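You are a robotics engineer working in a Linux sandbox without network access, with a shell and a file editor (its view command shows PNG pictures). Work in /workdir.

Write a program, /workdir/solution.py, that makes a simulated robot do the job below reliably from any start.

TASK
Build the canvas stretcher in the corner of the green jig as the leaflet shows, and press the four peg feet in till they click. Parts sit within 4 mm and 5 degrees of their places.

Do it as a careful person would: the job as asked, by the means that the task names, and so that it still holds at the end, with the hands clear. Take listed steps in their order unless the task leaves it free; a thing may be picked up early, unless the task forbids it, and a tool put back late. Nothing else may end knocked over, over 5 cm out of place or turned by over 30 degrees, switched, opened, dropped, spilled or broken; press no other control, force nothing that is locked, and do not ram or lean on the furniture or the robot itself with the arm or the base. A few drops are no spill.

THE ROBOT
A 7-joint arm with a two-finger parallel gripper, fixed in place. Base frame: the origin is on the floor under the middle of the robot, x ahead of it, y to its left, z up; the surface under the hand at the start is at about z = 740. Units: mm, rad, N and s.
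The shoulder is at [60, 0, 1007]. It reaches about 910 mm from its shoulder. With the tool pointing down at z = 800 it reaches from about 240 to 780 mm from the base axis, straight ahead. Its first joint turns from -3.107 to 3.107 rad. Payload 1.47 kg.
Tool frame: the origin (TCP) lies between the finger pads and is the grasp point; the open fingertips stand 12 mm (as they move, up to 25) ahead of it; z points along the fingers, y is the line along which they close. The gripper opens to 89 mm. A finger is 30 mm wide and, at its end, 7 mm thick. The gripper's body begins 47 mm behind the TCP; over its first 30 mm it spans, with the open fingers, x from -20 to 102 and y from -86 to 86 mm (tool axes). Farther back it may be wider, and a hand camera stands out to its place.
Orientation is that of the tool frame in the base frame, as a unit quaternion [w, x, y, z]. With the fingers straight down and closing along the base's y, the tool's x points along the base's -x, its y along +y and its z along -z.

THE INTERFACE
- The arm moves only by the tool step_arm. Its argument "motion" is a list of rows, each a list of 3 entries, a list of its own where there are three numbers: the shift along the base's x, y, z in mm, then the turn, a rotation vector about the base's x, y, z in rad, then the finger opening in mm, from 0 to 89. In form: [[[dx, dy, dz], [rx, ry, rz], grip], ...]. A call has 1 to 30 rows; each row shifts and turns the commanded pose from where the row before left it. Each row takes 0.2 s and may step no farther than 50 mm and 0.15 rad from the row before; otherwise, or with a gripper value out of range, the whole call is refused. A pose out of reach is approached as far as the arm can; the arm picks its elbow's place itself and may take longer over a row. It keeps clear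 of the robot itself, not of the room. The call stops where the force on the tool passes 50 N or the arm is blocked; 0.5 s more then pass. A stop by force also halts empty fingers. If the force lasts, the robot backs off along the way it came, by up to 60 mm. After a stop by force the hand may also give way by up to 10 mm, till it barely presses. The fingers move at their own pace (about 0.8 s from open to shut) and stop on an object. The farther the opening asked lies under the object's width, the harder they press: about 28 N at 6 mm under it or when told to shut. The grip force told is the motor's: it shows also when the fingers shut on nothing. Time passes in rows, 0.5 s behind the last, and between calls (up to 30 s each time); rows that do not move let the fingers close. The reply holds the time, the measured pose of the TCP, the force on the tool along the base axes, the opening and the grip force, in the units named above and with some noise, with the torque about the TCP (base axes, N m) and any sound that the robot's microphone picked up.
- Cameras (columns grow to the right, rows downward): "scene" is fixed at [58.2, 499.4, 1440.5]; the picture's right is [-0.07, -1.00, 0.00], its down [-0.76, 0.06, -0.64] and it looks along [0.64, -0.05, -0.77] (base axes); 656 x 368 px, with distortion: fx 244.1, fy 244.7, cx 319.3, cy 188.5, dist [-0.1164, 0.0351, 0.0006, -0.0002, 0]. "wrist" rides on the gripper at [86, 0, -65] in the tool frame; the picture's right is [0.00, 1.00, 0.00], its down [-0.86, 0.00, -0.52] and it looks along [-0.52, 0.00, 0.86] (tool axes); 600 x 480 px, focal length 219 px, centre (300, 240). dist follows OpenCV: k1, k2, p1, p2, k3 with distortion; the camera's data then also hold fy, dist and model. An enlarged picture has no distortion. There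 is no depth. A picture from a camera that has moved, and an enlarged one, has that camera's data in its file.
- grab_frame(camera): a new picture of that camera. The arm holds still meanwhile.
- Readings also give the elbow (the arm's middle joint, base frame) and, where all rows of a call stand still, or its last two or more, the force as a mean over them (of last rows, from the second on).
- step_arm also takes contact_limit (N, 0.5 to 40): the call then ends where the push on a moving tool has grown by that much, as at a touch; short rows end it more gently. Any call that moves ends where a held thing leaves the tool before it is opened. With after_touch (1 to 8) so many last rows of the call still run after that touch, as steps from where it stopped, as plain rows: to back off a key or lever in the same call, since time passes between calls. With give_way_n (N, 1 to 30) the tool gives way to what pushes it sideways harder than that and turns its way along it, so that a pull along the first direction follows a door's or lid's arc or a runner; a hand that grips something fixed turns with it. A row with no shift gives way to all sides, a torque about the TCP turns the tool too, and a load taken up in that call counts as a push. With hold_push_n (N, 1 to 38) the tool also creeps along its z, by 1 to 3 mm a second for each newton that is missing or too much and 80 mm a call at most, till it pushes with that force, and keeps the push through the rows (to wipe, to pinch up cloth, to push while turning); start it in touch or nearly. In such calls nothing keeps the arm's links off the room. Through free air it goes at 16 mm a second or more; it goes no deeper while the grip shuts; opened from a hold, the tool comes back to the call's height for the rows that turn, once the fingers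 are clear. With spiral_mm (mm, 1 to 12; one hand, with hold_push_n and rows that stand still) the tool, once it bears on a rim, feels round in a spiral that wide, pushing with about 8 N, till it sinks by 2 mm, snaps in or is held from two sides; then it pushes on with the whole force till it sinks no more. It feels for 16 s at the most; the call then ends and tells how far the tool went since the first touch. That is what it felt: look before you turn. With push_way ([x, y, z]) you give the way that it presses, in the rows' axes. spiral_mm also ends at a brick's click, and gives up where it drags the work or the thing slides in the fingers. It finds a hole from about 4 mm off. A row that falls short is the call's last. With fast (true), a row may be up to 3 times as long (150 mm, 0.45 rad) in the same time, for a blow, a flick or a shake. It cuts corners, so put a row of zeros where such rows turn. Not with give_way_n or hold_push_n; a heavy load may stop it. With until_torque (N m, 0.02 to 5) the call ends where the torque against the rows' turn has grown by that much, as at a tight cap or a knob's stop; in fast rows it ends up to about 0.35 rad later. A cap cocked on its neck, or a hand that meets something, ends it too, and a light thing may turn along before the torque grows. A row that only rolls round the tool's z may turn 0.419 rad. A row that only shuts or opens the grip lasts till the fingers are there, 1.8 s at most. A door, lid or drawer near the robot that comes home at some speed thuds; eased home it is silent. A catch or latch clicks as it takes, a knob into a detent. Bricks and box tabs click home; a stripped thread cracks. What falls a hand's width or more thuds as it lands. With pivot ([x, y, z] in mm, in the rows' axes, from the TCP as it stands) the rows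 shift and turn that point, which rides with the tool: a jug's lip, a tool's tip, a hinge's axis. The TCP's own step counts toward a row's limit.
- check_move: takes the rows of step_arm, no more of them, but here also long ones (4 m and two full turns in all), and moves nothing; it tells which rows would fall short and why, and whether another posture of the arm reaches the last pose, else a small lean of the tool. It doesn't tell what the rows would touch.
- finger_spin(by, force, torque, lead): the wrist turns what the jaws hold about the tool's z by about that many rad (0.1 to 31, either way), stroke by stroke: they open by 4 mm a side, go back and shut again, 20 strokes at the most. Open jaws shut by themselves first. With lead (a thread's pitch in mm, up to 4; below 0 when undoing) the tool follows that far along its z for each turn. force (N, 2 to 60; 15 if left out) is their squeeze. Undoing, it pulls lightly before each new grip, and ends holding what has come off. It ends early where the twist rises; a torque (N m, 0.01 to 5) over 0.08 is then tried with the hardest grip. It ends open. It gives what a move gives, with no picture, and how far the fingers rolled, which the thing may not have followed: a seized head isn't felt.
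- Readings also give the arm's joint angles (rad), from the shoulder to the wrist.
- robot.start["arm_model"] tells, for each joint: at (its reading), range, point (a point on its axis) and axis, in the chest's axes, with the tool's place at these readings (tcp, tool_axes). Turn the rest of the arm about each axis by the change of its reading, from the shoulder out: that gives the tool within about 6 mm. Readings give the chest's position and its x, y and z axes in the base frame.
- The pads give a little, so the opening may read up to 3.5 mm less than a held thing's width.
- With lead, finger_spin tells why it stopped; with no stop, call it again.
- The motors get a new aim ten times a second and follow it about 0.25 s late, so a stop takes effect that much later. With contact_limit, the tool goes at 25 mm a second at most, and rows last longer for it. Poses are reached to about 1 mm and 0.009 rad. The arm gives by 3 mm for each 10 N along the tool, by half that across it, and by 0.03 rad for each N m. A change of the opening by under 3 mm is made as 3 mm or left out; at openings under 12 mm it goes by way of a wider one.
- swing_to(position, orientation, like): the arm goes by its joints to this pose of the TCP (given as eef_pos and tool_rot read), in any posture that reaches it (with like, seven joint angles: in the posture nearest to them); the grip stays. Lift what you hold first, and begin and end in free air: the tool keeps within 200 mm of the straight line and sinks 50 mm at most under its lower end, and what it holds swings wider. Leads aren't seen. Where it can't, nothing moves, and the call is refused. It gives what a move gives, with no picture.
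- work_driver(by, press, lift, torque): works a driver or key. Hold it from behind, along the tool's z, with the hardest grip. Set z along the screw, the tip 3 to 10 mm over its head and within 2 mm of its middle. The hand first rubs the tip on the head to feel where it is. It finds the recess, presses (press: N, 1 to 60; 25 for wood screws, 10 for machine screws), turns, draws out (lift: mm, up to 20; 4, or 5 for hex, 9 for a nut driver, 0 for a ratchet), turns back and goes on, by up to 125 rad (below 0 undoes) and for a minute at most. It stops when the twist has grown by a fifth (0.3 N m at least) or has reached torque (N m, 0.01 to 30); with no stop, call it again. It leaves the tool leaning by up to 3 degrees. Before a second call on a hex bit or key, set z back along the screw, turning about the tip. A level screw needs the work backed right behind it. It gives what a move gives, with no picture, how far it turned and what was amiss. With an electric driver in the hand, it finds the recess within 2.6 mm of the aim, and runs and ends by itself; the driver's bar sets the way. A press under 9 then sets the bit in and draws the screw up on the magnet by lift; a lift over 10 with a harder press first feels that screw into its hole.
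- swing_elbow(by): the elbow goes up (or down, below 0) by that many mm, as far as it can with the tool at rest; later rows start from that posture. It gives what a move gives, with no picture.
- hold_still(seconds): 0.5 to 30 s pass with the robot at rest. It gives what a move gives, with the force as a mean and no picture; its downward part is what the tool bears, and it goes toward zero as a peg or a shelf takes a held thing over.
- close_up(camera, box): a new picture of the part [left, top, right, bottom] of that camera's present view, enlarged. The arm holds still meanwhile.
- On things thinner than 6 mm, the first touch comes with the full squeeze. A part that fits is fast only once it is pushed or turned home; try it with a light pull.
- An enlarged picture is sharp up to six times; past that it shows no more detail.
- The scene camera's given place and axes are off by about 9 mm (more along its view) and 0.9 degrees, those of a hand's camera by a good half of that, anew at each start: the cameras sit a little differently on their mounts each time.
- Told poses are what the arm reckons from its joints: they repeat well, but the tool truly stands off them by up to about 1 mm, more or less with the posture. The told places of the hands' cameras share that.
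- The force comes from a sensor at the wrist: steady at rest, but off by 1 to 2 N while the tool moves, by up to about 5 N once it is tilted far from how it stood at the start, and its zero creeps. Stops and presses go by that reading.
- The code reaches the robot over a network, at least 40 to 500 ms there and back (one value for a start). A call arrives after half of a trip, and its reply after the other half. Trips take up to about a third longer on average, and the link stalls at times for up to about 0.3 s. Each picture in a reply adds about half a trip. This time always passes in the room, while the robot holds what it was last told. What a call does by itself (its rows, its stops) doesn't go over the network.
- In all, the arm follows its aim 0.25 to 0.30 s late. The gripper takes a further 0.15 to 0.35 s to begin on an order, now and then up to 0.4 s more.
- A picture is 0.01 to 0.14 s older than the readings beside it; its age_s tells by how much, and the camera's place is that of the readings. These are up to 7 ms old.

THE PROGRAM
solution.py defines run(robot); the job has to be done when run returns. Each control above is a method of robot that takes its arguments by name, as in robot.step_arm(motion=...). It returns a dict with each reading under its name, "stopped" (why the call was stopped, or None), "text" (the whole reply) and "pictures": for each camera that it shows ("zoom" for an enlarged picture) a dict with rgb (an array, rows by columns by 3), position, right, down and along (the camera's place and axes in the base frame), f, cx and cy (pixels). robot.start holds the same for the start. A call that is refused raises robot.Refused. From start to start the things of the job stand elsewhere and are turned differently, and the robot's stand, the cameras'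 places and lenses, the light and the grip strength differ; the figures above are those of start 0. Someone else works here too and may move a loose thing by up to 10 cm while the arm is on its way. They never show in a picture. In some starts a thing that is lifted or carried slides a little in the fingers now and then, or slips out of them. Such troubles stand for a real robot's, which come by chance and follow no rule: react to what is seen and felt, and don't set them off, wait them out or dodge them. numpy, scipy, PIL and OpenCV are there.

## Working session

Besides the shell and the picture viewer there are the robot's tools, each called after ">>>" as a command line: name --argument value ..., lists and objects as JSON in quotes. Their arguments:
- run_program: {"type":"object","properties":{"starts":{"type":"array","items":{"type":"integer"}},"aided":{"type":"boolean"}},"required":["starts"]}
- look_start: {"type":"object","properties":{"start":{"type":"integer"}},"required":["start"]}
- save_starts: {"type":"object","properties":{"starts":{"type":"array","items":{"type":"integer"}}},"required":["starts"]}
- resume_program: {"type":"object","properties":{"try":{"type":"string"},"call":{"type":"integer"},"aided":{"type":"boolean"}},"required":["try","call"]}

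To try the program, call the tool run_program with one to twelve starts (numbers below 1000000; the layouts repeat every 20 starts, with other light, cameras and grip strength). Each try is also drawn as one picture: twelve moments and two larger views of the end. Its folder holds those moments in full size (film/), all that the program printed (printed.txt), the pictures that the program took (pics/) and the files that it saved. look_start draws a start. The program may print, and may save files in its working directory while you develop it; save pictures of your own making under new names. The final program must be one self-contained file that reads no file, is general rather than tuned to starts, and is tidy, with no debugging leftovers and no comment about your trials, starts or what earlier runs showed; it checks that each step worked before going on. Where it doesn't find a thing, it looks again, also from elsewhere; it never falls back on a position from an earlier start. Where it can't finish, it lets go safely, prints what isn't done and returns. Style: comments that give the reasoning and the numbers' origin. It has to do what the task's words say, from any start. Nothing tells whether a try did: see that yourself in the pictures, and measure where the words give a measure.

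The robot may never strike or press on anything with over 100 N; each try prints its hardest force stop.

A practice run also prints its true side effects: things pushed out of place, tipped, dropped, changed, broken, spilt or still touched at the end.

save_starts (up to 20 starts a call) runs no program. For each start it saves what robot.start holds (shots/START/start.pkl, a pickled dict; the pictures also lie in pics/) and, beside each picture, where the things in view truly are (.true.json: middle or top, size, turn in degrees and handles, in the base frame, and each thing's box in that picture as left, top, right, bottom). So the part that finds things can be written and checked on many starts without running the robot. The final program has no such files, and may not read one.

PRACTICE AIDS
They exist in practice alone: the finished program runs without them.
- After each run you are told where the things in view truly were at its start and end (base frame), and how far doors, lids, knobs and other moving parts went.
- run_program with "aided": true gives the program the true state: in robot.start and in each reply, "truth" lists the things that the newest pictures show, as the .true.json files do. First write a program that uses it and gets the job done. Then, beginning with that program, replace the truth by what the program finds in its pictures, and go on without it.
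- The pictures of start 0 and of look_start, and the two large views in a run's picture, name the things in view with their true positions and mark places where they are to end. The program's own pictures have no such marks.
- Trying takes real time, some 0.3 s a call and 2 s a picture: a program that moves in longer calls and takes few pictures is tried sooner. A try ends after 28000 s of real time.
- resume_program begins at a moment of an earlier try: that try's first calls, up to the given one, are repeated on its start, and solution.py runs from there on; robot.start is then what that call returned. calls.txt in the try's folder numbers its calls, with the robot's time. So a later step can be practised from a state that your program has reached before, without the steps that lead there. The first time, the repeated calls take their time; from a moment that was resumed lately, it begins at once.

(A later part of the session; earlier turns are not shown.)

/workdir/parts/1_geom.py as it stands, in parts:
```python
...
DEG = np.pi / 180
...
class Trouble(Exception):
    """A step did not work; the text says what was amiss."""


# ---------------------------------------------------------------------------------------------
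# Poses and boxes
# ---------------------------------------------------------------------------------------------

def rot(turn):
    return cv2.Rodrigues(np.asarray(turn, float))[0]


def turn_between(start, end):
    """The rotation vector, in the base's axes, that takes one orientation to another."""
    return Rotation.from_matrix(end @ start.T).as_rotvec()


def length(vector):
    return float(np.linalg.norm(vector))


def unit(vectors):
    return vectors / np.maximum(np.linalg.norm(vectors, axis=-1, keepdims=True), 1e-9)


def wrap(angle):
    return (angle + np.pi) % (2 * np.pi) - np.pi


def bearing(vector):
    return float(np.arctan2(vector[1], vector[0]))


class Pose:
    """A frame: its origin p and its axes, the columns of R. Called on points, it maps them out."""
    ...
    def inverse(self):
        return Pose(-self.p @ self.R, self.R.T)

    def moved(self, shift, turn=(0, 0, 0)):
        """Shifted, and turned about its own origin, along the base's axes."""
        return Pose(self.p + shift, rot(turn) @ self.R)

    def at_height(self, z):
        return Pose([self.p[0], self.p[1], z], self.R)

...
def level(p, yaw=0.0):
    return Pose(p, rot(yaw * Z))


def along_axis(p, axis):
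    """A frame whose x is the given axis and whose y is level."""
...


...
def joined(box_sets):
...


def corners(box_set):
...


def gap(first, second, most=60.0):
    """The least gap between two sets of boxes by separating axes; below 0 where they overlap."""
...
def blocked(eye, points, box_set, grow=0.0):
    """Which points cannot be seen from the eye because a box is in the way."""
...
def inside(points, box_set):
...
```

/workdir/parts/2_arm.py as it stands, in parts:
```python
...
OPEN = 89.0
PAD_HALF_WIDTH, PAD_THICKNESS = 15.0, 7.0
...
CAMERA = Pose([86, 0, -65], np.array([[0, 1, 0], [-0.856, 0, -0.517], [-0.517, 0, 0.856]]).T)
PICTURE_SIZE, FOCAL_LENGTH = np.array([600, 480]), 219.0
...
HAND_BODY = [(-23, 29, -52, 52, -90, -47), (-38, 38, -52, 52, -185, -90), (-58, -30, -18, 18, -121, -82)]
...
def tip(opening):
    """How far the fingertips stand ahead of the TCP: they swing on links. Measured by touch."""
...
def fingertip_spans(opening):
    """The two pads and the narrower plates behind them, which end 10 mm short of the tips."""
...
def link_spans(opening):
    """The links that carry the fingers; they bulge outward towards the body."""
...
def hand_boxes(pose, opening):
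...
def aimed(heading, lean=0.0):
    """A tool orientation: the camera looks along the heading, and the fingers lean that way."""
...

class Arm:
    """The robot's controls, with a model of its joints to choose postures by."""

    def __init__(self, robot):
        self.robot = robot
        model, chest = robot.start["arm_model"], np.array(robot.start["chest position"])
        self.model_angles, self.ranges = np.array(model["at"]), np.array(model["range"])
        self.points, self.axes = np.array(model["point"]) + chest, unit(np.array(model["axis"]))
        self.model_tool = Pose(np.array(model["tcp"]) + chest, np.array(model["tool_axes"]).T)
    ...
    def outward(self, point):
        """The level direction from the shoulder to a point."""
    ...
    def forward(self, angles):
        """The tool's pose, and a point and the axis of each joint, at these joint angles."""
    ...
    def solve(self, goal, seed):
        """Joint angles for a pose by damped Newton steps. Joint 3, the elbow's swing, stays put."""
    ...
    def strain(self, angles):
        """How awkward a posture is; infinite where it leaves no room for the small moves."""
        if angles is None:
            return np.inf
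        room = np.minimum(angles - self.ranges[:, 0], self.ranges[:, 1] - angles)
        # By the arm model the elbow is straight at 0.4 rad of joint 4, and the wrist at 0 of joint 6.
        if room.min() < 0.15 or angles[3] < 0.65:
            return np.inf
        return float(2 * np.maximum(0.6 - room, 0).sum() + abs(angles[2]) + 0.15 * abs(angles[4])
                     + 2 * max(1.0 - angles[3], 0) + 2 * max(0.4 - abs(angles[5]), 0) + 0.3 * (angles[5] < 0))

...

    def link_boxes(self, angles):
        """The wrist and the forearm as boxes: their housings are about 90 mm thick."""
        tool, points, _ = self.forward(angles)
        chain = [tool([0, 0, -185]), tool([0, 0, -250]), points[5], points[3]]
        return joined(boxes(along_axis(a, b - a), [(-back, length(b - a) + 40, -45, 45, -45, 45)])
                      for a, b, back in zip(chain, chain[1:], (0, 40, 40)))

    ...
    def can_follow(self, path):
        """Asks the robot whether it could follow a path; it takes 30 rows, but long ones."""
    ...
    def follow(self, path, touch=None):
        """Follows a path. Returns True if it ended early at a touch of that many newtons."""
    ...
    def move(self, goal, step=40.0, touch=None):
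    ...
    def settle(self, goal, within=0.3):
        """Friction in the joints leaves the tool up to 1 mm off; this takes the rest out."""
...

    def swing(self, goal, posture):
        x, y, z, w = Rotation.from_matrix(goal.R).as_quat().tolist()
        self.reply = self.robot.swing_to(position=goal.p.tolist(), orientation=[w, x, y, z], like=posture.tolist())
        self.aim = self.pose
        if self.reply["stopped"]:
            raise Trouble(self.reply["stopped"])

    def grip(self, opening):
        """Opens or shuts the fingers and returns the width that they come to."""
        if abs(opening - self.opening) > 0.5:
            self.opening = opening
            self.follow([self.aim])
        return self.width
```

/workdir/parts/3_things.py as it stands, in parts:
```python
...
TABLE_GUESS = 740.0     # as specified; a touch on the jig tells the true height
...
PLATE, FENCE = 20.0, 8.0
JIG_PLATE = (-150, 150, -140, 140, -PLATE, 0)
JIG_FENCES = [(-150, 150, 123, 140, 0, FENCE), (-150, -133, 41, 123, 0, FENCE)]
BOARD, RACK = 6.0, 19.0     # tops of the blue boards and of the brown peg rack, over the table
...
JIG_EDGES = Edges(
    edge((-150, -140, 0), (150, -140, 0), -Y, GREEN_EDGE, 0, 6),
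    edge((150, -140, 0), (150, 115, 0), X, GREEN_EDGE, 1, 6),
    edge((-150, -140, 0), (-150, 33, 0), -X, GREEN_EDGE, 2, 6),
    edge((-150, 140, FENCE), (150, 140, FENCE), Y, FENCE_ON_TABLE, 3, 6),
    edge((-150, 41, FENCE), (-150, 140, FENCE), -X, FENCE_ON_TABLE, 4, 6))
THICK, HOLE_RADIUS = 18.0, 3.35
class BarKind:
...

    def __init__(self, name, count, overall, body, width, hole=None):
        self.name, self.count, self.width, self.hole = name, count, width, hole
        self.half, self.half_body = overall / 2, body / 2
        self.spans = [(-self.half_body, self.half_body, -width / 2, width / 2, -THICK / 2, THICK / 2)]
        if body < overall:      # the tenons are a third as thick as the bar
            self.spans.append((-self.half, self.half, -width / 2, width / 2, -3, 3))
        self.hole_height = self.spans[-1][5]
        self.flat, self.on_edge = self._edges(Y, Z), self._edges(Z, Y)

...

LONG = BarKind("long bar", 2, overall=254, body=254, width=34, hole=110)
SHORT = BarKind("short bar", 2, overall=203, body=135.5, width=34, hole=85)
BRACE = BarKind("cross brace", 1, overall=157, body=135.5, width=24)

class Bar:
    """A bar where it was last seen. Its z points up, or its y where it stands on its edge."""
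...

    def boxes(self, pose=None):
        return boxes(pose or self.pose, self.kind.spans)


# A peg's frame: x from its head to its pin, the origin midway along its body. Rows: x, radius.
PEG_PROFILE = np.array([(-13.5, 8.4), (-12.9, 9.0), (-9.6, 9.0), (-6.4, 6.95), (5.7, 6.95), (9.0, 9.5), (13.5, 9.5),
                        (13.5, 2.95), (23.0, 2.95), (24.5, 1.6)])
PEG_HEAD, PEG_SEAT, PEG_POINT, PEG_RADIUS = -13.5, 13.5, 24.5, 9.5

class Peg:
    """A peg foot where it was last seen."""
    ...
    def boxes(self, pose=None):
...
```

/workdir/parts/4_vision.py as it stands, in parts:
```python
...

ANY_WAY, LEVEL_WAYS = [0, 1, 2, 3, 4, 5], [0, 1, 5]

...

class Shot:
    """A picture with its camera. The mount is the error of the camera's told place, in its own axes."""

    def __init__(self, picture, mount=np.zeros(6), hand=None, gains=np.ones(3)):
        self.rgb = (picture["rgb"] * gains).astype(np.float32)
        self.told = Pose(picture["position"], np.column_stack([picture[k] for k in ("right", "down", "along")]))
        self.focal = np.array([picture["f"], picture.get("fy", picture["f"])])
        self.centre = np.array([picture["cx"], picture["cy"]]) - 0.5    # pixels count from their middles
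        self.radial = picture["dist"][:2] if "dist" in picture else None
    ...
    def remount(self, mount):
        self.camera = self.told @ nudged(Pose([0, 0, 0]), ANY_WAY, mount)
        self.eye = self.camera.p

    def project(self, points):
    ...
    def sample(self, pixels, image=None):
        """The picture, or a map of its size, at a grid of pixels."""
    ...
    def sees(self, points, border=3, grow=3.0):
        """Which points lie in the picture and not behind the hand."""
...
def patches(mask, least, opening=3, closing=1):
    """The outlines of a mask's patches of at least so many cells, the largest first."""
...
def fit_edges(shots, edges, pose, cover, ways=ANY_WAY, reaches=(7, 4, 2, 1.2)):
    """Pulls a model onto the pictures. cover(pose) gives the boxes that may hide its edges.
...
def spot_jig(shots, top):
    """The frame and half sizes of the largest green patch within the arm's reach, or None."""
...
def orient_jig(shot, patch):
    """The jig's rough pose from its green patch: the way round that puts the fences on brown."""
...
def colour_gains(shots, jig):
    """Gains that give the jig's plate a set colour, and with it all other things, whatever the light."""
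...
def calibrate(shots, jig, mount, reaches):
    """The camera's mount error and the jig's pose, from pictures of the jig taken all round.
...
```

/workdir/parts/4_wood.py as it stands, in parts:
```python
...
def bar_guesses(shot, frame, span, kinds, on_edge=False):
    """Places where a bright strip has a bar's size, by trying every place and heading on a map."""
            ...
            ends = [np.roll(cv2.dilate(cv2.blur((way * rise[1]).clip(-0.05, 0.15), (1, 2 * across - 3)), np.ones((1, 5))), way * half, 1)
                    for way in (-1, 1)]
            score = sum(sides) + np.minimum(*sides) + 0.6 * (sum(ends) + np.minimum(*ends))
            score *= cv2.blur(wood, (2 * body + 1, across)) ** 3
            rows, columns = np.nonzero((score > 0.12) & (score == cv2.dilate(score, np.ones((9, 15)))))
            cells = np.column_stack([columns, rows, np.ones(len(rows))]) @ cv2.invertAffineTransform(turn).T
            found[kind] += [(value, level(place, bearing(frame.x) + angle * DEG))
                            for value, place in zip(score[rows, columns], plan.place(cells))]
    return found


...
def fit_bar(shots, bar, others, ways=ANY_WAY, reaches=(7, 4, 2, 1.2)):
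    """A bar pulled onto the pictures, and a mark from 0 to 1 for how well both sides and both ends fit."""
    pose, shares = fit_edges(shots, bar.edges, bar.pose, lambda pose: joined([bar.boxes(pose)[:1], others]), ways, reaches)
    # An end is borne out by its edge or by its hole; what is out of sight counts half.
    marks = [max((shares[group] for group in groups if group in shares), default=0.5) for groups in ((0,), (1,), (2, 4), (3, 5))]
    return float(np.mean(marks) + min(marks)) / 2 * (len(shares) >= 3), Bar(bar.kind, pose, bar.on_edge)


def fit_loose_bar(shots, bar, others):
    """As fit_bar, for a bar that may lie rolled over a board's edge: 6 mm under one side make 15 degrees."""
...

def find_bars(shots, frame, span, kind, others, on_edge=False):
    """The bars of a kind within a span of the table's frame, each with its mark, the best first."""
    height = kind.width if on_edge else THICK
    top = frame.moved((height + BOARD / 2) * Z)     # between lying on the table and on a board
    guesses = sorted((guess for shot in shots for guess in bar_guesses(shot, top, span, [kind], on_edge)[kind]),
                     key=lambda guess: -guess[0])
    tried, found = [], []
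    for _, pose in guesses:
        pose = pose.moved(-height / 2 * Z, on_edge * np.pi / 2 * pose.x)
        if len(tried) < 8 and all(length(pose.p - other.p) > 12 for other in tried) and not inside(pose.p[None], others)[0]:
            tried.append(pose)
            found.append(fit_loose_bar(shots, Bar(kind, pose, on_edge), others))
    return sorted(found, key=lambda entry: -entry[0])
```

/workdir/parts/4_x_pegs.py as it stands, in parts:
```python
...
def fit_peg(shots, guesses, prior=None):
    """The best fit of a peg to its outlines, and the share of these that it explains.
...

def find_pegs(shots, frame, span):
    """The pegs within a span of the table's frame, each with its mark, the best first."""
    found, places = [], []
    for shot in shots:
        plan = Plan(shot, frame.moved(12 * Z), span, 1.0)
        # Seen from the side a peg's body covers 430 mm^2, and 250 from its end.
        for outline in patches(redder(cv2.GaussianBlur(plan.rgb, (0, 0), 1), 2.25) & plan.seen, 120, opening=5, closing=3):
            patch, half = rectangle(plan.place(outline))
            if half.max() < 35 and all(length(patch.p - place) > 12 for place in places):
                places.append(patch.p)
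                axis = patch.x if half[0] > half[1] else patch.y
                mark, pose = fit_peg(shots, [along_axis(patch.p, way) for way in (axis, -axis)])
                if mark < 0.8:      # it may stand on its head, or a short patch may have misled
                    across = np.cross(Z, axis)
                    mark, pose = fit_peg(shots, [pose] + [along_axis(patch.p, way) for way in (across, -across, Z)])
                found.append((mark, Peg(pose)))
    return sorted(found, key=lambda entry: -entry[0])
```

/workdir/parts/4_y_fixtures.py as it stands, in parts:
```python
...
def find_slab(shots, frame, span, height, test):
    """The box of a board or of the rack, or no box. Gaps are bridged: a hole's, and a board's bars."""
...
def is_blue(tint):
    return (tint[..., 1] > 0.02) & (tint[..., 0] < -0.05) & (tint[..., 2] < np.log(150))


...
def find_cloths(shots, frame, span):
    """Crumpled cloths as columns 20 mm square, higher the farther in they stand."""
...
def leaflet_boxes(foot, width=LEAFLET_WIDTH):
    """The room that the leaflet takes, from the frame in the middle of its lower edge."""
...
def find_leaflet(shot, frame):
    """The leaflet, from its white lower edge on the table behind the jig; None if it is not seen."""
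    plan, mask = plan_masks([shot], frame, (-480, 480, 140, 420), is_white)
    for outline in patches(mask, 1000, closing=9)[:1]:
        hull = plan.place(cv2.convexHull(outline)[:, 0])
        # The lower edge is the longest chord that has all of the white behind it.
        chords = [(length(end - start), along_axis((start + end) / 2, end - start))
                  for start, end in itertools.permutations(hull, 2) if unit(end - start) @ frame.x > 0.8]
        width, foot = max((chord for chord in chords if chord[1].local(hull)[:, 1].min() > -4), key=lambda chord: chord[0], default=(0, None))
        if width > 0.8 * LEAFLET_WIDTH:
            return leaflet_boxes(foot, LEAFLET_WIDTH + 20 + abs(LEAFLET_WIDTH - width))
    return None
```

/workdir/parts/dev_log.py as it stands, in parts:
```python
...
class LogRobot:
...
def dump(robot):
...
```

View /workdir/tmp/a.png

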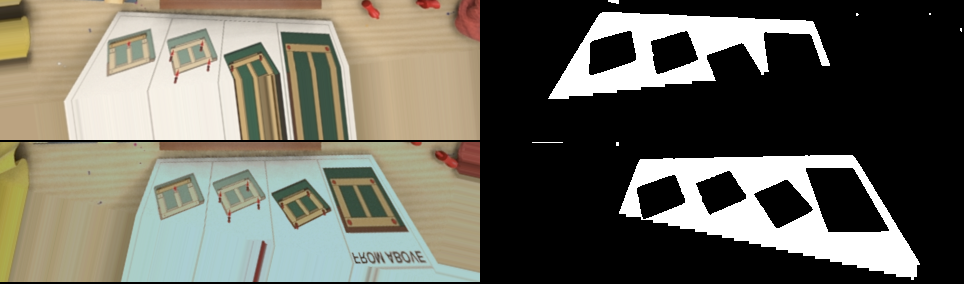

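```bash
cd /workdir && python3 - <<'E'
s=open('parts/4_y_fixtures.py').read()
s=s.replace("patches(mask, 1000, closing=9)","patches(mask, 1000, closing=3)")
s=s.replace("(tint[..., 0] < -0.05) & (tint[..., 2] < np.log(150))","(np.abs(tint[..., 0] + 0.13) < 0.08) & (tint[..., 2] < np.log(150))")
open('parts/4_y_fixtures.py','w').write(s)
s=open('parts/4_vision.py').read()
a=s.index("ANY_WAY, LEVEL_WAYS ="); b=s.index("class Shot:")
s=s[:a]+'''# Ways in which a pose may change, as rows of a shift and a turn along the base's axes.
ANY_WAY = np.eye(6)
LEVEL_WAYS = ANY_WAY[[0, 1, 5]]


def nudged(pose, ways, amounts):
    """A pose changed in these ways. Turns count in hundredths of a radian: a millimetre at a bar's end."""
    change = amounts @ ways
    return pose.moved(change[:3], change[3:] / 100)


'''+s[b:]
open('parts/4_vision.py','w').write(s)

s=open('parts/1_geom.py').read()
s=s.replace('''    """A step did not work; the text says what was amiss."""
''','''    """A step did not work; the text says what was amiss."""


class NoWay(Trouble):
    """The arm found no way to where it was to go."""
''')
open('parts/1_geom.py','w').write(s)

s=open('parts/2_arm.py').read()
s=s.replace('''class Arm:''','''def heading_of(pose):
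    return bearing(np.cross(pose.y, Z))


class Arm:''')
a=s.index("    def swing(self"); b=s.index("    def grip(self")
s=s[:a]+'''    def swing(self, goal, posture, splits=2):
        """Goes by the joints. A swing that the robot refuses is tried again in halves."""
        x, y, z, w = Rotation.from_matrix(goal.R).as_quat().tolist()
        try:
            self.reply = self.robot.swing_to(position=goal.p.tolist(), orientation=[w, x, y, z], like=posture.tolist())
        except self.robot.Refused as refusal:
            if not splits:
                raise NoWay(str(refusal)) from None
            halfway = (self.angles + posture) / 2
            self.swing(self.forward(halfway)[0], halfway, splits - 1)
            self.swing(goal, posture, splits - 1)
            return
        self.aim = self.pose
        if self.reply["stopped"]:
            raise Trouble(self.reply["stopped"])

'''+s[b:]
s=s.replace("angles[3] < 0.65","angles[3] < 0.55")
s=s.replace('''    def link_boxes(self, angles):''','''    def track(self, path, angles):
        """The postures along a path, or None where the joints would have to jump or run out."""
        postures = []
        for pose in path:
            before, angles = angles, self.solve(pose, angles)
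            if not np.isfinite(self.strain(angles)) or np.abs(angles - before).max() > 0.6:
                return None
            postures.append(angles)
        return postures

    def link_boxes(self, angles):''')
open('parts/2_arm.py','w').write(s)

s=open('parts/3_things.py').read()
s=s.replace('''    def boxes(self, pose=None):
        return boxes(pose or self.pose, self.kind.spans)
''','''    def boxes(self, pose=None):
        return boxes(pose or self.pose, self.kind.spans)

    def take_pose(self, pose):
        """Takes a measured pose. A fit's roll is good to 5 degrees, so a smaller one is taken as none."""
        flat = along_axis(pose.p, pose.x).R @ rot(self.on_edge * np.pi / 2 * X)
        self.pose = Pose(pose.p, flat) if length(turn_between(flat, pose.R)) < 7 * DEG else pose
''')
open('parts/3_things.py','w').write(s)

s=open('parts/4_wood.py').read()
a=s.index("def find_bars(")
s=s[:a]+'''def find_bars(shots, frame, span, kinds, others, on_edge=False):
    """The bars that lie on a frame's plane within a span, each with its mark."""
    found = []
    height = max(kind.width for kind in kinds) if on_edge else THICK
    guesses = [bar_guesses(shot, frame.moved(height * Z), span, kinds, on_edge) for shot in shots]
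    for kind in kinds:
        tried = []
        for _, pose in sorted((guess for of_shot in guesses for guess in of_shot[kind]), key=lambda guess: -guess[0]):
            pose = pose.moved(-height / 2 * Z, on_edge * np.pi / 2 * pose.x)
            if len(tried) < 7 and all(length(pose.p - other) > 12 for other in tried) and not inside(pose.p[None], others)[0]:
                tried.append(pose.p)
                found.append(fit_loose_bar(shots, Bar(kind, pose, on_edge), others))
    return found


def mortise_side(shots, bar, others):
    """+1 or -1: the side of a long bar, along its y, that has the mortise for the brace; 0 if unclear.

    The mortise is a dark slot in the middle of one side, and is compared with the wood beside it.
    """
    evidence = 0.0
    for shot, side in itertools.product(shots, (-1, 1)):
        points = bar.pose([(x, side * (LONG.width / 2 + 0.5), z) for x in (-7, 0, 7, -30, -22, 22, 30) for z in (-1, 0.5, 2)])
        facing = unit(shot.eye - bar.pose.p) @ bar.pose.y * side
        if facing > 0.25 and shot.sees(points).all() and not blocked(shot.eye, points, others).any():
            red = shot.sample(shot.project(points)[None])[0, :, 0]
            evidence += side * np.clip(0.82 - np.median(red[:9]) / np.median(red[9:]), -0.15, 0.15)
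    return int(np.sign(evidence)) if abs(evidence) > 0.08 else 0
'''
s=s.replace("    return float(np.mean(marks) + min(marks))","    return float(np.mean(marks) + min(marks))")
open('parts/4_wood.py','w').write(s)
E
cat > parts/5_bench.py <<'E'


# ---------------------------------------------------------------------------------------------
# The bench: what is where, and how to get about over it
# ---------------------------------------------------------------------------------------------

class Bench:
    """Keeps the places of all things, moves the arm clear of them and takes pictures of them."""

    def __init__(self, robot):
        self.robot, self.arm = robot, Arm(robot)
        self.mount, self.gains = np.zeros(6), np.ones(3)
        self.table = TABLE_GUESS
        self.jig = None
        self.boards = self.rack = self.leaflet = self.cloths = joined([])
        self.loose, self.built = [], []         # parts still to be fitted, and parts on the jig
        self.held = None                        # the part in the fingers and its pose in the tool frame
        self.surveys = 0

    # ----- room to move

    def floors(self):
        """The boxes of what parts lie on: fingertips have to come close to these."""
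        table = boxes(level([0, 0, self.table]), [(-2000, 2000, -2000, 2000, -200, 0)])
        return joined([table, self.boards] + ([boxes(self.jig, [JIG_PLATE])] if self.jig else []))

    def things(self, but=None):
        """The boxes of all else that is hard."""
        parts = [part.boxes() for part in self.loose + self.built if part is not but]
        return joined([self.rack, self.leaflet, *parts] + ([boxes(self.jig, JIG_FENCES)] if self.jig else []))

    def obstacles(self, but=None):
        return joined([self.floors(), self.things(but), self.cloths])

    def load_boxes(self, pose):
        """The hand, and what it holds, at a pose."""
        hand = hand_boxes(pose, self.arm.width)
        return joined([hand, self.held[0].boxes(pose @ self.held[1])]) if self.held else hand

    def posture_for(self, pose, obstacles=None):
        """The easiest posture for a pose in which the arm keeps 15 mm off everything, or None."""
        obstacles = self.obstacles() if obstacles is None else obstacles
        return next((angles for angles in self.arm.postures(pose) if gap(self.arm.link_boxes(angles), obstacles) > 15), None)

    # ----- getting about with an empty hand

    def travel(self, goal, posture=None):
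        """Takes the hand to a pose in free air: straight if it is near, else up, over and down."""
        arm, obstacles = self.arm, self.obstacles()
        posture = self.posture_for(goal, obstacles) if posture is None else posture
        if posture is None:
            raise NoWay("a pose is out of the arm's reach")
        line = arm.line(goal)
        if (np.abs(posture - arm.angles).max() < 0.9
                and all(gap(self.load_boxes(pose), obstacles) > 12 for pose in line[:-1]) and arm.can_follow(line)):
            arm.follow(line)
            return
        for height in self.table + np.array([110, 150, 200, 260, 330]):
            (start, first), (end, last) = self._raised(arm.aim, arm.angles, height), self._raised(goal, posture, height)
            if first is not None and last is not None and self._swing_is_clear(first, last, obstacles):
                if length(start.p - arm.aim.p) > 2:
                    arm.move(start)
                arm.swing(end, last)
                if length(goal.p - end.p) > 2:
                    arm.move(goal)
                return
        raise NoWay("no clear way for the arm")

    def _raised(self, pose, posture, height):
        """A pose raised to a height, and its posture; a stretched arm draws in as it rises."""
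        if pose.p[2] >= height:
            return pose, posture
        for share in (0.0, 0.4):
            raised = pose.at_height(height).moved(-share * (height - pose.p[2]) * self.arm.outward(pose.p))
            angles = self.arm.solve(raised, posture)
            if np.isfinite(self.arm.strain(angles)) and np.abs(angles - posture).max() < 1.5:
                return raised, angles
        return None, None

    def _swing_is_clear(self, first, last, obstacles):
        for angles in np.linspace(first, last, 4 + int(np.abs(last - first).max() / 0.15)):
            moving = joined([self.load_boxes(self.arm.forward(angles)[0]), self.arm.link_boxes(angles)])
            if gap(moving, obstacles) < 20:
                return False
        return True

    # ----- pictures

    def _shot(self, picture):
        hand = boxes(self.arm.pose, fingertip_spans(self.arm.width) + link_spans(self.arm.width) + HAND_BODY[:1])
        return Shot(picture, self.mount, hand, self.gains)

    def _pixels(self, pose, points):
        local = (pose @ CAMERA @ nudged(Pose([0, 0, 0]), ANY_WAY, self.mount)).local(points)
        return FOCAL_LENGTH * local[:, :2] / np.maximum(local[:, 2:], 1.0) + PICTURE_SIZE / 2

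    def shoot(self, points=None):
        """A picture from the wrist camera, enlarged to just hold the given points."""
        if points is not None:
            pixels = self._pixels(self.arm.pose, points)
            low, high = pixels.min(0).clip(0, PICTURE_SIZE), pixels.max(0).clip(0, PICTURE_SIZE)
            size = PICTURE_SIZE * max(((high - low + 12) / PICTURE_SIZE).max(), 1 / 6)     # sharp up to six times
            if size[0] < 0.9 * PICTURE_SIZE[0]:
                corner = ((low + high - size) / 2).clip(0, PICTURE_SIZE - size)
                box = [int(value) for value in (*corner, *(corner + size))]
                return self._shot(self.robot.close_up(camera="wrist", box=box)["pictures"]["zoom"])
        return self._shot(self.robot.grab_frame(camera="wrist")["pictures"]["wrist"])

    def go_to_view(self, eye, points, headings=None):
        """Puts the camera at the eye, or as near as it gets, with the points clear of the fingers."""
        arm, obstacles = self.arm, self.obstacles()
        inward = -arm.outward(eye)
        if headings is None:
            headings = [heading_of(arm.aim), *(bearing(inward) + np.arange(-120, 121, 30) * DEG)]
        for shift in (0 * inward, 40 * inward, -40 * inward, 80 * inward + 30 * Z, 140 * inward + 30 * Z):
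            options = []
            for heading, lean in itertools.product(headings, np.array([0, -10, -20, -32, 15]) * DEG):
                R = aimed(heading, lean)
                pose = Pose(eye + shift - R @ CAMERA.p, R)
                pixels = self._pixels(pose, points)
                # The fingers come into the picture below its row 275.
                lost = np.maximum([12, 12] - pixels, pixels - [588, 268]).clip(0).sum(1).mean()
                options.append((lost / 4 + length(turn_between(arm.aim.R, R)), pose))
            for _, pose in sorted(options, key=lambda option: option[0])[:16]:
                posture = self.posture_for(pose, obstacles) if gap(self.load_boxes(pose), obstacles) > 20 else None
                if posture is not None and arm.strain(posture) < 0.9:
                    try:
                        return self.travel(pose, posture)
                    except NoWay:
                        continue
        raise NoWay("no place to look from")

    def look(self, eye, points, headings=None):
        self.go_to_view(eye, points, headings)
        return self.shoot(points)

    # ----- the jig and the camera

    def find_jig(self, pictures):
        """Finds the jig roughly: in the pictures at hand, and then from above."""
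        arm, top = self.arm, self.table + PLATE
        patch = spot_jig(pictures, top)
        # Without a sight of it, the camera is taken round at about half the arm's reach.
        round_about = itertools.cycle(arm.shoulder + 380 * rot(angle * DEG * Z) @ X for angle in (0, 50, -50))
        for _ in range(7):
            below = np.r_[(patch[0].p if patch else next(round_about))[:2], top]
            self.go_to_view(below + 310 * Z, below + 150 * np.array([X, -X, Y, -Y]), [bearing(-arm.outward(below))])
            shot = self.shoot()
            patch = spot_jig([shot], top)
            if patch and length(patch[0].p - below) < 70 and patch[1].min() > 120:
                return orient_jig(shot, patch[0]), shot
        raise Trouble("the green jig is nowhere to be seen")

    def set_up(self):
        """Finds the jig, feels its height, and learns from it how the wrist camera sits and sees."""
        arm, pictures = self.arm, self.robot.start["pictures"]
        self.jig, first_shot = self.find_jig([Shot(pictures["scene"]), self._shot(pictures["wrist"])])
        # Till the leaflet is seen, all the room behind the jig counts as taken by it.
        self.leaflet = leaflet_boxes(self.jig @ Pose([0, JIG_PLATE[3] + 10, -PLATE]), 700)
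        above = Pose(self.jig([0, 0, tip(OPEN) + 70]), aimed(bearing(-self.jig.y)))
        self.travel(above)
        arm.grip(40)
        arm.move(above.at_height(self.jig.p[2] + tip(40) + 15), step=20)
        if not arm.shift(-30 * Z, step=1.5, touch=2.5):
            raise Trouble("the jig's plate was not felt")
        self.jig = self.jig.at_height(arm.pose.p[2] - tip(arm.width))
        self.table = self.jig.p[2] - PLATE
        arm.shift(70 * Z)
        arm.grip(OPEN)
        self._calibrate([first_shot])

    def _calibrate(self, shots):
        """High views tell the camera's turn, and low ones tell its shift from a tilt."""
        outline = corners(boxes(self.jig, [JIG_PLATE]))
        for height in (290, 320):
            for side in (-1, 1):
                for place, way in (((120 * side, 50), -self.jig.y), ((-70 * side, -10), side * self.jig.x - 0.15 * self.jig.y)):
                    shots.append(self.look(self.jig([*place, height]), outline, [bearing(way)]))
            self.mount, jig, error = calibrate(shots, self.jig, np.zeros(6), (24, 16, 10, 6, 3, 1.5))
            if error < 0.7:
                break
        else:
            raise Trouble("the pictures of the jig do not agree")
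        for side in (1, -1):
            corner = jig([(side * x, y, 0) for x in (40, 155) for y in (-145, -10)])
            for way in (side * jig.x - 0.15 * jig.y, -jig.y)[::side]:
                shots.append(self.look(jig([70 * side, -50, 135]), corner, [bearing(way)]))
        self.mount, self.jig, _ = calibrate(shots, jig, self.mount, (4, 2, 1.2))
        self.gains = colour_gains(shots, self.jig)
        self.go_to_view(self.jig([0, 20, 330]), self.jig([(x, y, -PLATE) for x in (-320, 320) for y in (150, 280)]))
        leaflet = find_leaflet(self.shoot(), self.jig.at_height(self.table))
        self.leaflet = self.leaflet if leaflet is None else leaflet

    def _move_jig(self, jig):
        """What is built on the jig goes with it."""
        for part in self.built:
            part.pose = jig @ self.jig.inverse() @ part.pose
        self.jig = jig

    def measure_work(self):
        """Measures the jig and the bars on it from above. Returns the marks of the bars' fits."""
        def cover(_):
            return joined(part.boxes() for part in self.loose + self.built)

        for reaches in ((6, 3, 1.2), (24, 12, 6, 3, 1.2)):
            shot = self.look(self.jig([0, 20, 305]), corners(boxes(self.jig, [JIG_PLATE])))
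            seen, shares = fit_edges([shot], JIG_EDGES, self.jig, cover, reaches=reaches)
            if sum(share > 0.7 for share in shares.values()) >= 4:
                break
            self._move_jig(self.find_jig([shot])[0])
        else:
            raise Trouble("the jig's edges are not to be made out")
        self._move_jig(level([*seen.p[:2], self.jig.p[2]], bearing(seen.x)))
        # The camera is placed by the jig, so the arm's own errors drop out of where the bars lie on it.
        shot.place(self.jig @ seen.inverse() @ shot.camera)
        marks = {}
        for bar in (part for part in self.built if isinstance(part, Bar)):
            marks[bar], fitted = fit_built_bar(shot, bar, self.things(but=bar))
            bar.pose = fitted.pose
        return marks

    # ----- the loose parts

    def survey(self):
        """Looks over the table on both sides of the jig and on it, each time from other places."""
        sway = (0, 50, -50)[self.surveys % 3]
        self.surveys += 1
        table, views = self.jig.at_height(self.table), {}
        for side in (1, 0, -1):
            eyes = [(side * 250, 60 - sway), (side * (400 + abs(sway)), sway - 70)] if side else [(80, sway), (-80, sway - 40)]
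            area = self.jig([(side * 350 + x, y, 0) for x in (-220, 220) for y in (-210, 210)])
            views[side] = [self.look(self.jig([x, y, 320]), area) for x, y in eyes]
        beside = {1: (155, 660, -270, 280), -1: (-660, -155, -270, 280)}
        self.boards = joined(find_slab(views[side], table, span, BOARD, is_blue) for side, span in beside.items())
        self.rack = joined(find_slab(views[side], table, span, RACK, is_brown) for side, span in beside.items())
        self.cloths = joined(find_cloths(views[side], table, span) for side, span in beside.items())
        self.loose = []
        fixed = joined([boxes(self.jig, [JIG_PLATE]), self.things()])
        # A plane half way up a board serves for bars on the table and on the boards alike.
        zones = [(views[1], table.moved(BOARD / 2 * Z), (60, 660, -280, 280)), (views[0], self.jig, (-280, 280, -270, 270)),
                 (views[-1], table.moved(BOARD / 2 * Z), (-660, -60, -280, 280))]
        self._take([peg for shots, frame, span in zones for peg in find_pegs(shots, frame, span)], fixed)
        for on_edge, raised in ((False, 0), (False, THICK), (True, 0)):
            kinds = [kind for kind in (LONG, SHORT, BRACE) if self.missing(kind.name)]
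            if kinds:
                self._take([bar for shots, frame, span in zones
                            for bar in find_bars(shots, frame.moved(raised * Z), span, kinds, fixed, on_edge)], fixed)

    def missing(self, name):
        return PART_COUNTS[name] - sum(part.name == name for part in self.loose + self.built)

    def _take(self, found, fixed):
        """Takes the best fits as loose parts, as far as they are missing and get in nothing's way."""
        for mark, part in sorted(found, key=lambda entry: -entry[0]):
            taken = joined([fixed] + [other.boxes() for other in self.loose])
            if (mark > 0.55 and self.missing(part.name) and 2 < part.pose.p[2] - self.table < 70
                    and gap(part.boxes(), taken) > -5):
                part.take_pose(part.pose)
                self.loose.append(part)

    def inspect(self, part):
        """Measures a loose part from two sides. Raises Trouble if it is not where it was."""
        outline = corners(part.boxes())
        outline = outline + 14 * unit(outline - part.pose.p)
        across = unit(np.cross(Z, part.pose.x)) if abs(part.pose.x[2]) < 0.9 else self.jig.x
        across = across * np.sign(across @ (self.arm.aim.p - part.pose.p))
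        aside, above = (125, 205) if isinstance(part, Bar) else (70, 165)
        shots = [self.look(part.pose.p + side * aside * across + above * Z, outline) for side in (1, -1)]
        others = self.things(but=part)
        mark, fitted = fit_loose_bar(shots, part, others) if isinstance(part, Bar) else fit_loose_peg(shots, part)
        if mark < 0.6:
            raise Trouble(f"the {part.name} is not where it was")
        part.take_pose(fitted.pose)
        if part.name == LONG.name and not part.on_edge:
            side = mortise_side(shots, part, others)
            if not side:
                raise Trouble("the long bar's mortise is not to be made out")
            # From here on the bar's y points out of its mortise.
            part.pose = part.pose @ level([0, 0, 0], np.pi * (side < 0))
E
python3 - <<'E'
s=open('/workdir/parts/4_vision.py').read()
s=s.replace('''        self.camera = self.told @ nudged(Pose([0, 0, 0]), ANY_WAY, mount)
        self.eye = self.camera.p
''','''        self.place(self.told @ nudged(Pose([0, 0, 0]), ANY_WAY, mount))

    def place(self, camera):
        self.camera, self.eye = camera, camera.p
''')
open('/workdir/parts/4_vision.py','w').write(s)
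s=open('/workdir/parts/4_wood.py').read()
s=s.replace('''def find_bars(''','''def fit_built_bar(shot, bar, others):
    """As fit_bar, for a bar that lies flat on the jig; one that has been shoved is sought a little farther."""
    best = fit_bar([shot], bar, others, LEVEL_WAYS, (4, 2, 1.2))
    if best[0] < 0.7:
        best = max(best, fit_bar([shot], bar, others, LEVEL_WAYS, (16, 8, 4, 2, 1.2)), key=lambda fit: fit[0])
    return best


def fit_held_bar(shot, bar):
    """As fit_bar, for a bar between the pads: it can only slide and tip in their plane."""
    across = bar.pose.z if bar.on_edge else bar.pose.y
    ways = np.array([[*bar.pose.x, 0, 0, 0], [*np.cross(bar.pose.x, across), 0, 0, 0], [0, 0, 0, *across]])
    best = (0.0, bar)
    for slid in (0, 12, -12, 24, -24, 36, -36, 50, -50):
        if best[0] < 0.8:
            guess = Bar(bar.kind, bar.pose.moved(slid * bar.pose.x), bar.on_edge)
            best = max(best, fit_bar([shot], guess, joined([]), ways), key=lambda fit: fit[0])
    return best


def find_bars(''')
open('/workdir/parts/4_wood.py','w').write(s)
s=open('/workdir/parts/4_x_pegs.py').read()
s=s.replace('''def find_pegs(''','''def fit_loose_peg(shots, peg):
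    """As fit_peg, from where a peg was seen; from afar its two ends may have been mistaken."""
    mark, pose = fit_peg(shots, [peg.pose, along_axis(peg.pose([5, 0, 0]), -peg.pose.x)])
    return mark, Peg(pose)


def find_pegs(''')
s=s.replace('''    return sorted(found, key=lambda entry: -entry[0])
''','''    return found
''').replace("each with its mark, the best first.","each with its mark.").replace("The pegs within a span of the table's frame","The pegs that lie on a frame's plane within a span").replace("frame.moved(12 * Z)","frame.moved(PEG_RADIUS * Z)")
open('/workdir/parts/4_x_pegs.py','w').write(s)
s=open('/workdir/parts/3_things.py').read()
s=s.rstrip()+'''

    def take_pose(self, pose):
        self.pose = pose


PART_COUNTS = {LONG.name: 2, SHORT.name: 2, BRACE.name: 1, Peg.name: 4}


'''
s=s.replace("def __init__(self, name, count, overall","def __init__(self, name, overall").replace("self.name, self.count, self.width, self.hole = name, count, width, hole","self.name, self.width, self.hole = name, width, hole")
s=s.replace('"long bar", 2, ','"long bar", ').replace('"short bar", 2, ','"short bar", ').replace('"cross brace", 1, ','"cross brace", ')
open('/workdir/parts/3_things.py','w').write(s)
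E
cat > parts/6_hand.py <<'E'


# ---------------------------------------------------------------------------------------------
# Picking up, carrying and setting down
# ---------------------------------------------------------------------------------------------

HOVER = 45.0        # the open fingers wait this far over their grip, well over all that lies about
TOUCH = 3.0         # N: over the 2 N that the sensor is off in motion, under the 7 N that slide the jig


class Grip:
    """A way to take a part: the tool's pose in the part's frame, and the openings on and off it."""

    def __init__(self, hold, width, opening, cost):
        self.hold, self.width, self.opening, self.cost = hold, width, opening, cost


def bar_grips(bar, depths=(14.5, 9.5)):
    """Grips across a bar, best at its middle, upright, deep, and with the fingers well open."""
    upright = Pose([0, 0, 0], rot(-bar.on_edge * np.pi / 2 * X))
    width, height = (THICK, bar.kind.width) if bar.on_edge else (bar.kind.width, THICK)
    last = int((bar.kind.half_body - 17) // 16)
    for heading, place, lean, depth, room in itertools.product(
            (0, np.pi), 16 * np.arange(-last, last + 1), np.array([0, 12, -12, 24, -24]) * DEG, depths, (24, 16, 9)):
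        R = aimed(heading, lean)
        # The depth is that of the pads' lowest corner.
        tips = np.array([place, 0, height / 2 - depth + PAD_HALF_WIDTH * abs(np.sin(lean))])
        cost = abs(place) / 60 + 2.5 * abs(lean) + (14.5 - depth) / 8 + (24 - room) / 20
        yield Grip(upright @ Pose(tips - tip(width) * R[:, 2], R), width, width + room, cost)


def turning_path(start, end, other_way):
    """Poses 20 mm or 0.1 rad apart that turn about the vertical the short way round, or the other way."""
    turn = wrap(heading_of(end) - heading_of(start))
    rest = turn_between(start.R, rot(-turn * Z) @ end.R)
    turn -= other_way * 2 * np.pi * np.sign(turn)
    count = int(np.ceil(max(length(end.p - start.p) / 20, np.hypot(turn, length(rest)) / 0.1, 1)))
    return [Pose(start.p + share * (end.p - start.p), rot(share * turn * Z) @ rot(share * rest) @ start.R)
            for share in np.arange(1, count + 1) / count]


class Handler(Bench):
    """Moves parts about the bench."""

    def crowding(self, pose, opening, part):
        """How tight it is for the hand at a pose: 0 with room to spare, infinite where it would hit."""
        hand = hand_boxes(pose, opening)
        room = gap(hand, self.things(but=part), 10)
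        if room < 1.2 or gap(hand[:4], self.floors(), 5) < 0.8 or gap(hand[4:], self.floors(), 5) < 4:
            return np.inf
        # A cloth gives way and is known only roughly, so it may be brushed if nothing else will do.
        return max(7 - room, 0) / 3 + max(5 - gap(hand, self.cloths, 5), 0) / 6

    def choose_grip(self, part, grips, goals, carried=True):
        """The easiest grip with room for the hand where the part lies and at a goal, and a way between.

        Returns the grip, the posture for it and the goal.
        """
        options = []
        for grip in grips:
            cost = grip.cost + self.crowding(part.pose @ grip.hold, grip.opening, part)
            options += [(cost, grip, goal) for goal in goals if np.isfinite(cost)]
        obstacles, postures, best = joined([self.floors(), self.things(but=part)]), {}, (np.inf, None)

        def posture_at(pose):
            key = tuple(np.r_[pose.p / 12, 20 * pose.R.ravel()].round())     # poses this close share a posture
            if key not in postures:
                postures[key] = self.posture_for(pose, obstacles)
            return postures[key]

        for cost, grip, goal in sorted(options, key=lambda option: option[0]):
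            if cost > best[0] - 0.25:
                break
            start, end = part.pose @ grip.hold, goal @ grip.hold
            cost += self.arm.strain(posture_at(start))
            if cost < best[0]:
                cost += self.crowding(end, grip.width + 12, part)
            if cost < best[0]:
                cost += self.arm.strain(posture_at(end))
            if cost < best[0] - 0.05 and (not carried or self.carry_path(part, grip.hold, grip.width, start, posture_at(start), goal)):
                best = cost, (grip, posture_at(start), goal)
        if best[1] is None:
            raise NoWay(f"no way to take the {part.name}")
        return best[1]

    def carry_path(self, part, hold, width, start, posture, goal, check=None):
        """The lowest clear path from a grip to over a goal, so that a part that slips has not far to fall."""
        obstacles, inside_hand = joined([self.floors(), self.things(but=part)]), hold.inverse()
        middle = self.jig([0, -40, 0])
        for height in self.jig.p[2] + np.array([26, 39, 55, 80, 115]):
            if height < max(goal.p[2] + 12, (start @ inside_hand).p[2] - 1):
                continue
            # The path is that of the part, with the tool's orientation.
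            first, last = Pose((start @ inside_hand).p, start.R).at_height(height), Pose(goal.p, goal.R @ hold.R).at_height(height)
            by_middle = [Pose(middle, R).at_height(height) for R in (last.R, first.R)]
            for other_way, stops in itertools.product((False, True), ([], by_middle[:1], by_middle[1:])):
                legs = zip([first] + stops, stops + [last])
                path = [first] + [pose for a, b in legs for pose in turning_path(a, b, other_way and a.R is not b.R and not np.allclose(a.R, b.R))]
                path = [pose.moved(-pose.R @ inside_hand.p) for pose in path]
                loads = (joined([hand_boxes(pose, width), part.boxes(pose @ inside_hand)]) for pose in path[1:])
                if any(gap(load, obstacles, 8) < 7 or gap(load, self.cloths, 1) < -12 for load in loads):
                    continue
                path = self.arm.line(path[0], 12, start) + path[1:]
                postures = self.arm.track(path, posture)
                if postures and all(gap(self.arm.link_boxes(angles), obstacles, 16) > 12 for angles in postures[::3]):
                    if check is None or check(path):
                        return path
        return None

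    def pick_up(self, part, grip, posture):
        """Grips a loose part, after a last look from just over it."""
        arm = self.arm
        arm.grip(grip.opening)
        up = Z if isinstance(part, Peg) else part.pose.y if part.on_edge else part.pose.z
        hover = (part.pose @ grip.hold).moved(HOVER * up)
        self.travel(hover, arm.solve(hover, posture))
        shot, before = self.shoot(corners(part.boxes())), part.pose
        if isinstance(part, Bar):
            mark, fitted = fit_bar([shot], part, self.things(but=part), LEVEL_WAYS, (5, 2.5, 1.2))
        else:
            mark, fitted = fit_peg_at_height(shot, part)
        if mark < 0.55 or length(fitted.pose.p - before.p) > 7:
            raise Trouble(f"the {part.name} is not where it was")
        part.pose = fitted.pose
        self.close_on(part, part.pose @ grip.hold, grip.width, up)
        self.loose.remove(part)

    def close_on(self, part, pose, width, up=Z):
        """Lowers the open fingers round a part, feeling for anything in their way, and shuts them."""
        arm = self.arm
        arm.move(pose.moved(28 * up), step=15)
        arm.settle(pose.moved(28 * up), within=0.5)
        if arm.shift(-28 * up, step=3, touch=TOUCH + 1):
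            if (arm.pose.p - pose.p) @ up > 3:
                raise Trouble(f"the fingers met something beside the {part.name}")
            arm.shift(up)       # it was the table
        # The pads give, so the opening may read up to 3.5 mm less than the width.
        if not -5.5 < arm.grip(0) - width < 2.5:
            raise Trouble(f"the fingers did not close on the {part.name}")
        self.held = part, arm.pose.inverse() @ part.pose

    def carry(self, goal):
        """Carries the held part to over a goal."""
        arm, (part, inside_hand) = self.arm, self.held
        width = arm.width
        path = self.carry_path(part, inside_hand.inverse(), width, arm.aim, arm.angles, goal, arm.can_follow)
        if path is None:
            raise NoWay(f"no way to carry the {part.name}")
        arm.follow(path)
        if arm.width < width - 6:
            raise Trouble(f"the {part.name} has slipped out")

    def measure_held(self):
        """Sees how the held part lies in the fingers now: it may have slid."""
        part = self.held[0]
        part.pose = self.arm.pose @ self.held[1]
        shot = self.shoot(corners(part.boxes()))
        mark, fitted = fit_held_bar(shot, part) if isinstance(part, Bar) else fit_held_peg(shot, part, self.arm.pose)
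        if mark > 0.6:
            part.pose = fitted.pose
            self.held = part, self.arm.pose.inverse() @ part.pose
        return mark

    def set_down(self, goal, opening):
        """Lowers the held part on to what is under a goal, by feel, and lets go of it."""
        arm, (part, inside_hand) = self.arm, self.held
        pose = goal @ inside_hand.inverse()
        arm.move(pose.at_height(max(arm.aim.p[2], pose.p[2] + 8)), step=15)
        if not arm.move(pose.moved(4 * Z), step=4, touch=TOUCH + 1):
            arm.shift(-10 * Z, step=0.8, touch=TOUCH)
        high = arm.pose.p[2] - pose.p[2]
        if high > 8:
            raise Trouble(f"something is in the {part.name}'s way")
        self.let_go(opening)

    def let_go(self, opening):
        arm, (part, inside_hand) = self.arm, self.held
        part.pose, self.held = arm.pose @ inside_hand, None
        self.loose.append(part)
        arm.grip(opening)
        arm.shift(HOVER * Z, step=15)
E
cat > parts/7_job.py <<'E'


# ---------------------------------------------------------------------------------------------
# The job
# ---------------------------------------------------------------------------------------------

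# Places in the first long bar's frame, whose y points out of its mortise and whose x to the jig's left.
CORNER_BAR = level([JIG_FENCES[1][1] + LONG.half + 0.8, JIG_FENCES[0][2] - LONG.width / 2, THICK / 2], np.pi)


class Job(Handler):
    def bring(self, kind, place):
        """Fetches a bar of a kind and sets it down at a place on the jig."""
        bars = [part for part in self.loose if part.name == kind.name]
        if not bars:
            raise Trouble(f"no {kind.name} is to be seen")
        bar = min(bars, key=lambda part: length(part.pose.p - place.p))
        self.inspect(bar)
        goals = [place] if kind is LONG else [place, place @ level([0, 0, 0], np.pi)]
        grip, posture, goal = self.choose_grip(bar, bar_grips(bar), goals)
        self.pick_up(bar, grip, posture)
        self.carry(goal)
        self.measure_held()
        self.set_down(goal, grip.width + 14)
        self.loose.remove(bar)
        bar.pose = level([*bar.pose.p[:2], goal.p[2]], bearing(bar.pose.x))
        self.built.append(bar)
        return bar

    def slide(self, bar, place, bias):
        """Takes a bar on the jig by its upper half, lines it up with a place and slides it in towards the fence."""
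        arm, inward = self.arm, self.jig.y
        grip, posture, _ = self.choose_grip(bar, (g for g in bar_grips(bar, depths=(8.0,)) if g.opening == g.width + 16), [place], carried=False)
        start, end = (bar.pose @ grip.hold).moved(bias), (place @ grip.hold).moved(bias)
        arm.grip(grip.opening)
        self.travel(start.moved(HOVER * Z), arm.solve(start.moved(HOVER * Z), posture))
        self.close_on(bar, start, grip.width)
        end = end.at_height(arm.pose.p[2] + 0.2)
        way = max((place.p - bar.pose.p) @ inward, 0)
        lined_up = end.moved(-way * inward)
        stuck = arm.move(lined_up, step=1.5, touch=TOUCH)
        if not stuck and way > 4:
            arm.settle(lined_up)
            stuck = arm.shift((way - 3) * inward, step=1.8, touch=TOUCH)
        if not stuck:
            arm.shift(((end.p - arm.pose.p) @ inward + 0.6) * inward, step=0.4, touch=TOUCH - 0.5)
        self.held = bar, (start.moved(-bias)).inverse() @ bar.pose
        self.built.remove(bar)
        self.let_go(grip.opening)
        self.built.append(self.loose.pop())
        bar.pose = level([*(bar.pose.p - bias)[:2], place.p[2]], bearing(bar.pose.x))

    def settle_bar(self, bar, place_of):
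        felt = bar.pose
        self.measure_work()
        bias = np.clip((felt.p - bar.pose.p) @ bar.pose.y, -2.5, 2.5) * bar.pose.y
        print('bias', bias.round(2), 'yaw', round(wrap(bearing(felt.x) - bearing(bar.pose.x)) / DEG, 2))
        for _ in range(3):
            place = place_of()
            place = place if place.x @ bar.pose.x > 0 else place @ level([0, 0, 0], np.pi)
            ends = [[-bar.kind.half, 0, 0], [bar.kind.half, 0, 0]]
            off = (bar.pose(ends) - place(ends)) @ self.jig.R
            print(bar.name, 'off', off[:, :2].round(2).tolist(), 'jig', self.jig.p.round(2), round(bearing(self.jig.x) / DEG, 2))
            if np.abs(off).max() < 0.8:
                return
            self.slide(bar, place, bias)
            print({b.name[:1]: round(m, 2) for b, m in self.measure_work().items()})

    def build_frame(self):
        def first():
            return self.built[0].pose
        steps = [(LONG, lambda: self.jig @ CORNER_BAR, (10, -20)),
                 (SHORT, lambda: first() @ level([LONG.hole + 0.2, SHORT.hole, 0], np.pi / 2), (12, -48)),
                 (SHORT, lambda: first() @ level([-LONG.hole - 0.2, SHORT.hole, 0], np.pi / 2), (0, -48)),
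                 (BRACE, lambda: first() @ level([0, SHORT.hole, 0], np.pi / 2), (0, -28)),
                 (LONG, lambda: first() @ level([0, 2 * SHORT.hole, 0], np.pi), (0, -48))]
        for kind, place_of, (right, far) in steps:
            bar = self.bring(kind, place_of().moved(self.jig.R @ [right, far, 0]))
            self.settle_bar(bar, place_of)
E
cat > parts/dev_run.py <<'E'
def show(b):
    for p in b.loose: print('  ', p.name, p.pose.p.round(1), round(bearing(p.pose.x)/DEG), 'tilt', round(np.degrees(np.arccos(p.pose.z[2] if isinstance(p, Bar) else p.pose.x[2]))))
def run(robot):
    robot = LogRobot(robot)
    try:
        b = Job(robot)
        b.set_up(); print('jig', b.jig.p.round(2), round(bearing(b.jig.x)/DEG,2), b.mount.round(2))
        b.survey(); show(b)
        b.build_frame()
        s = b.look(b.jig([0, 20, 305]), corners(boxes(b.jig, [JIG_PLATE])))
        for x in (-116, 104):
            for y in (106, -64):
                b.look(b.jig([x, y, 150]), b.jig([(x+i, y+j, 18) for i in (-30, 30) for j in (-30, 30)]))
    finally:
        dump(robot)
E
./build.sh parts/dev_log.py parts/dev_run.py; wc -l solution.py
```

```text
1594 solution.py
```

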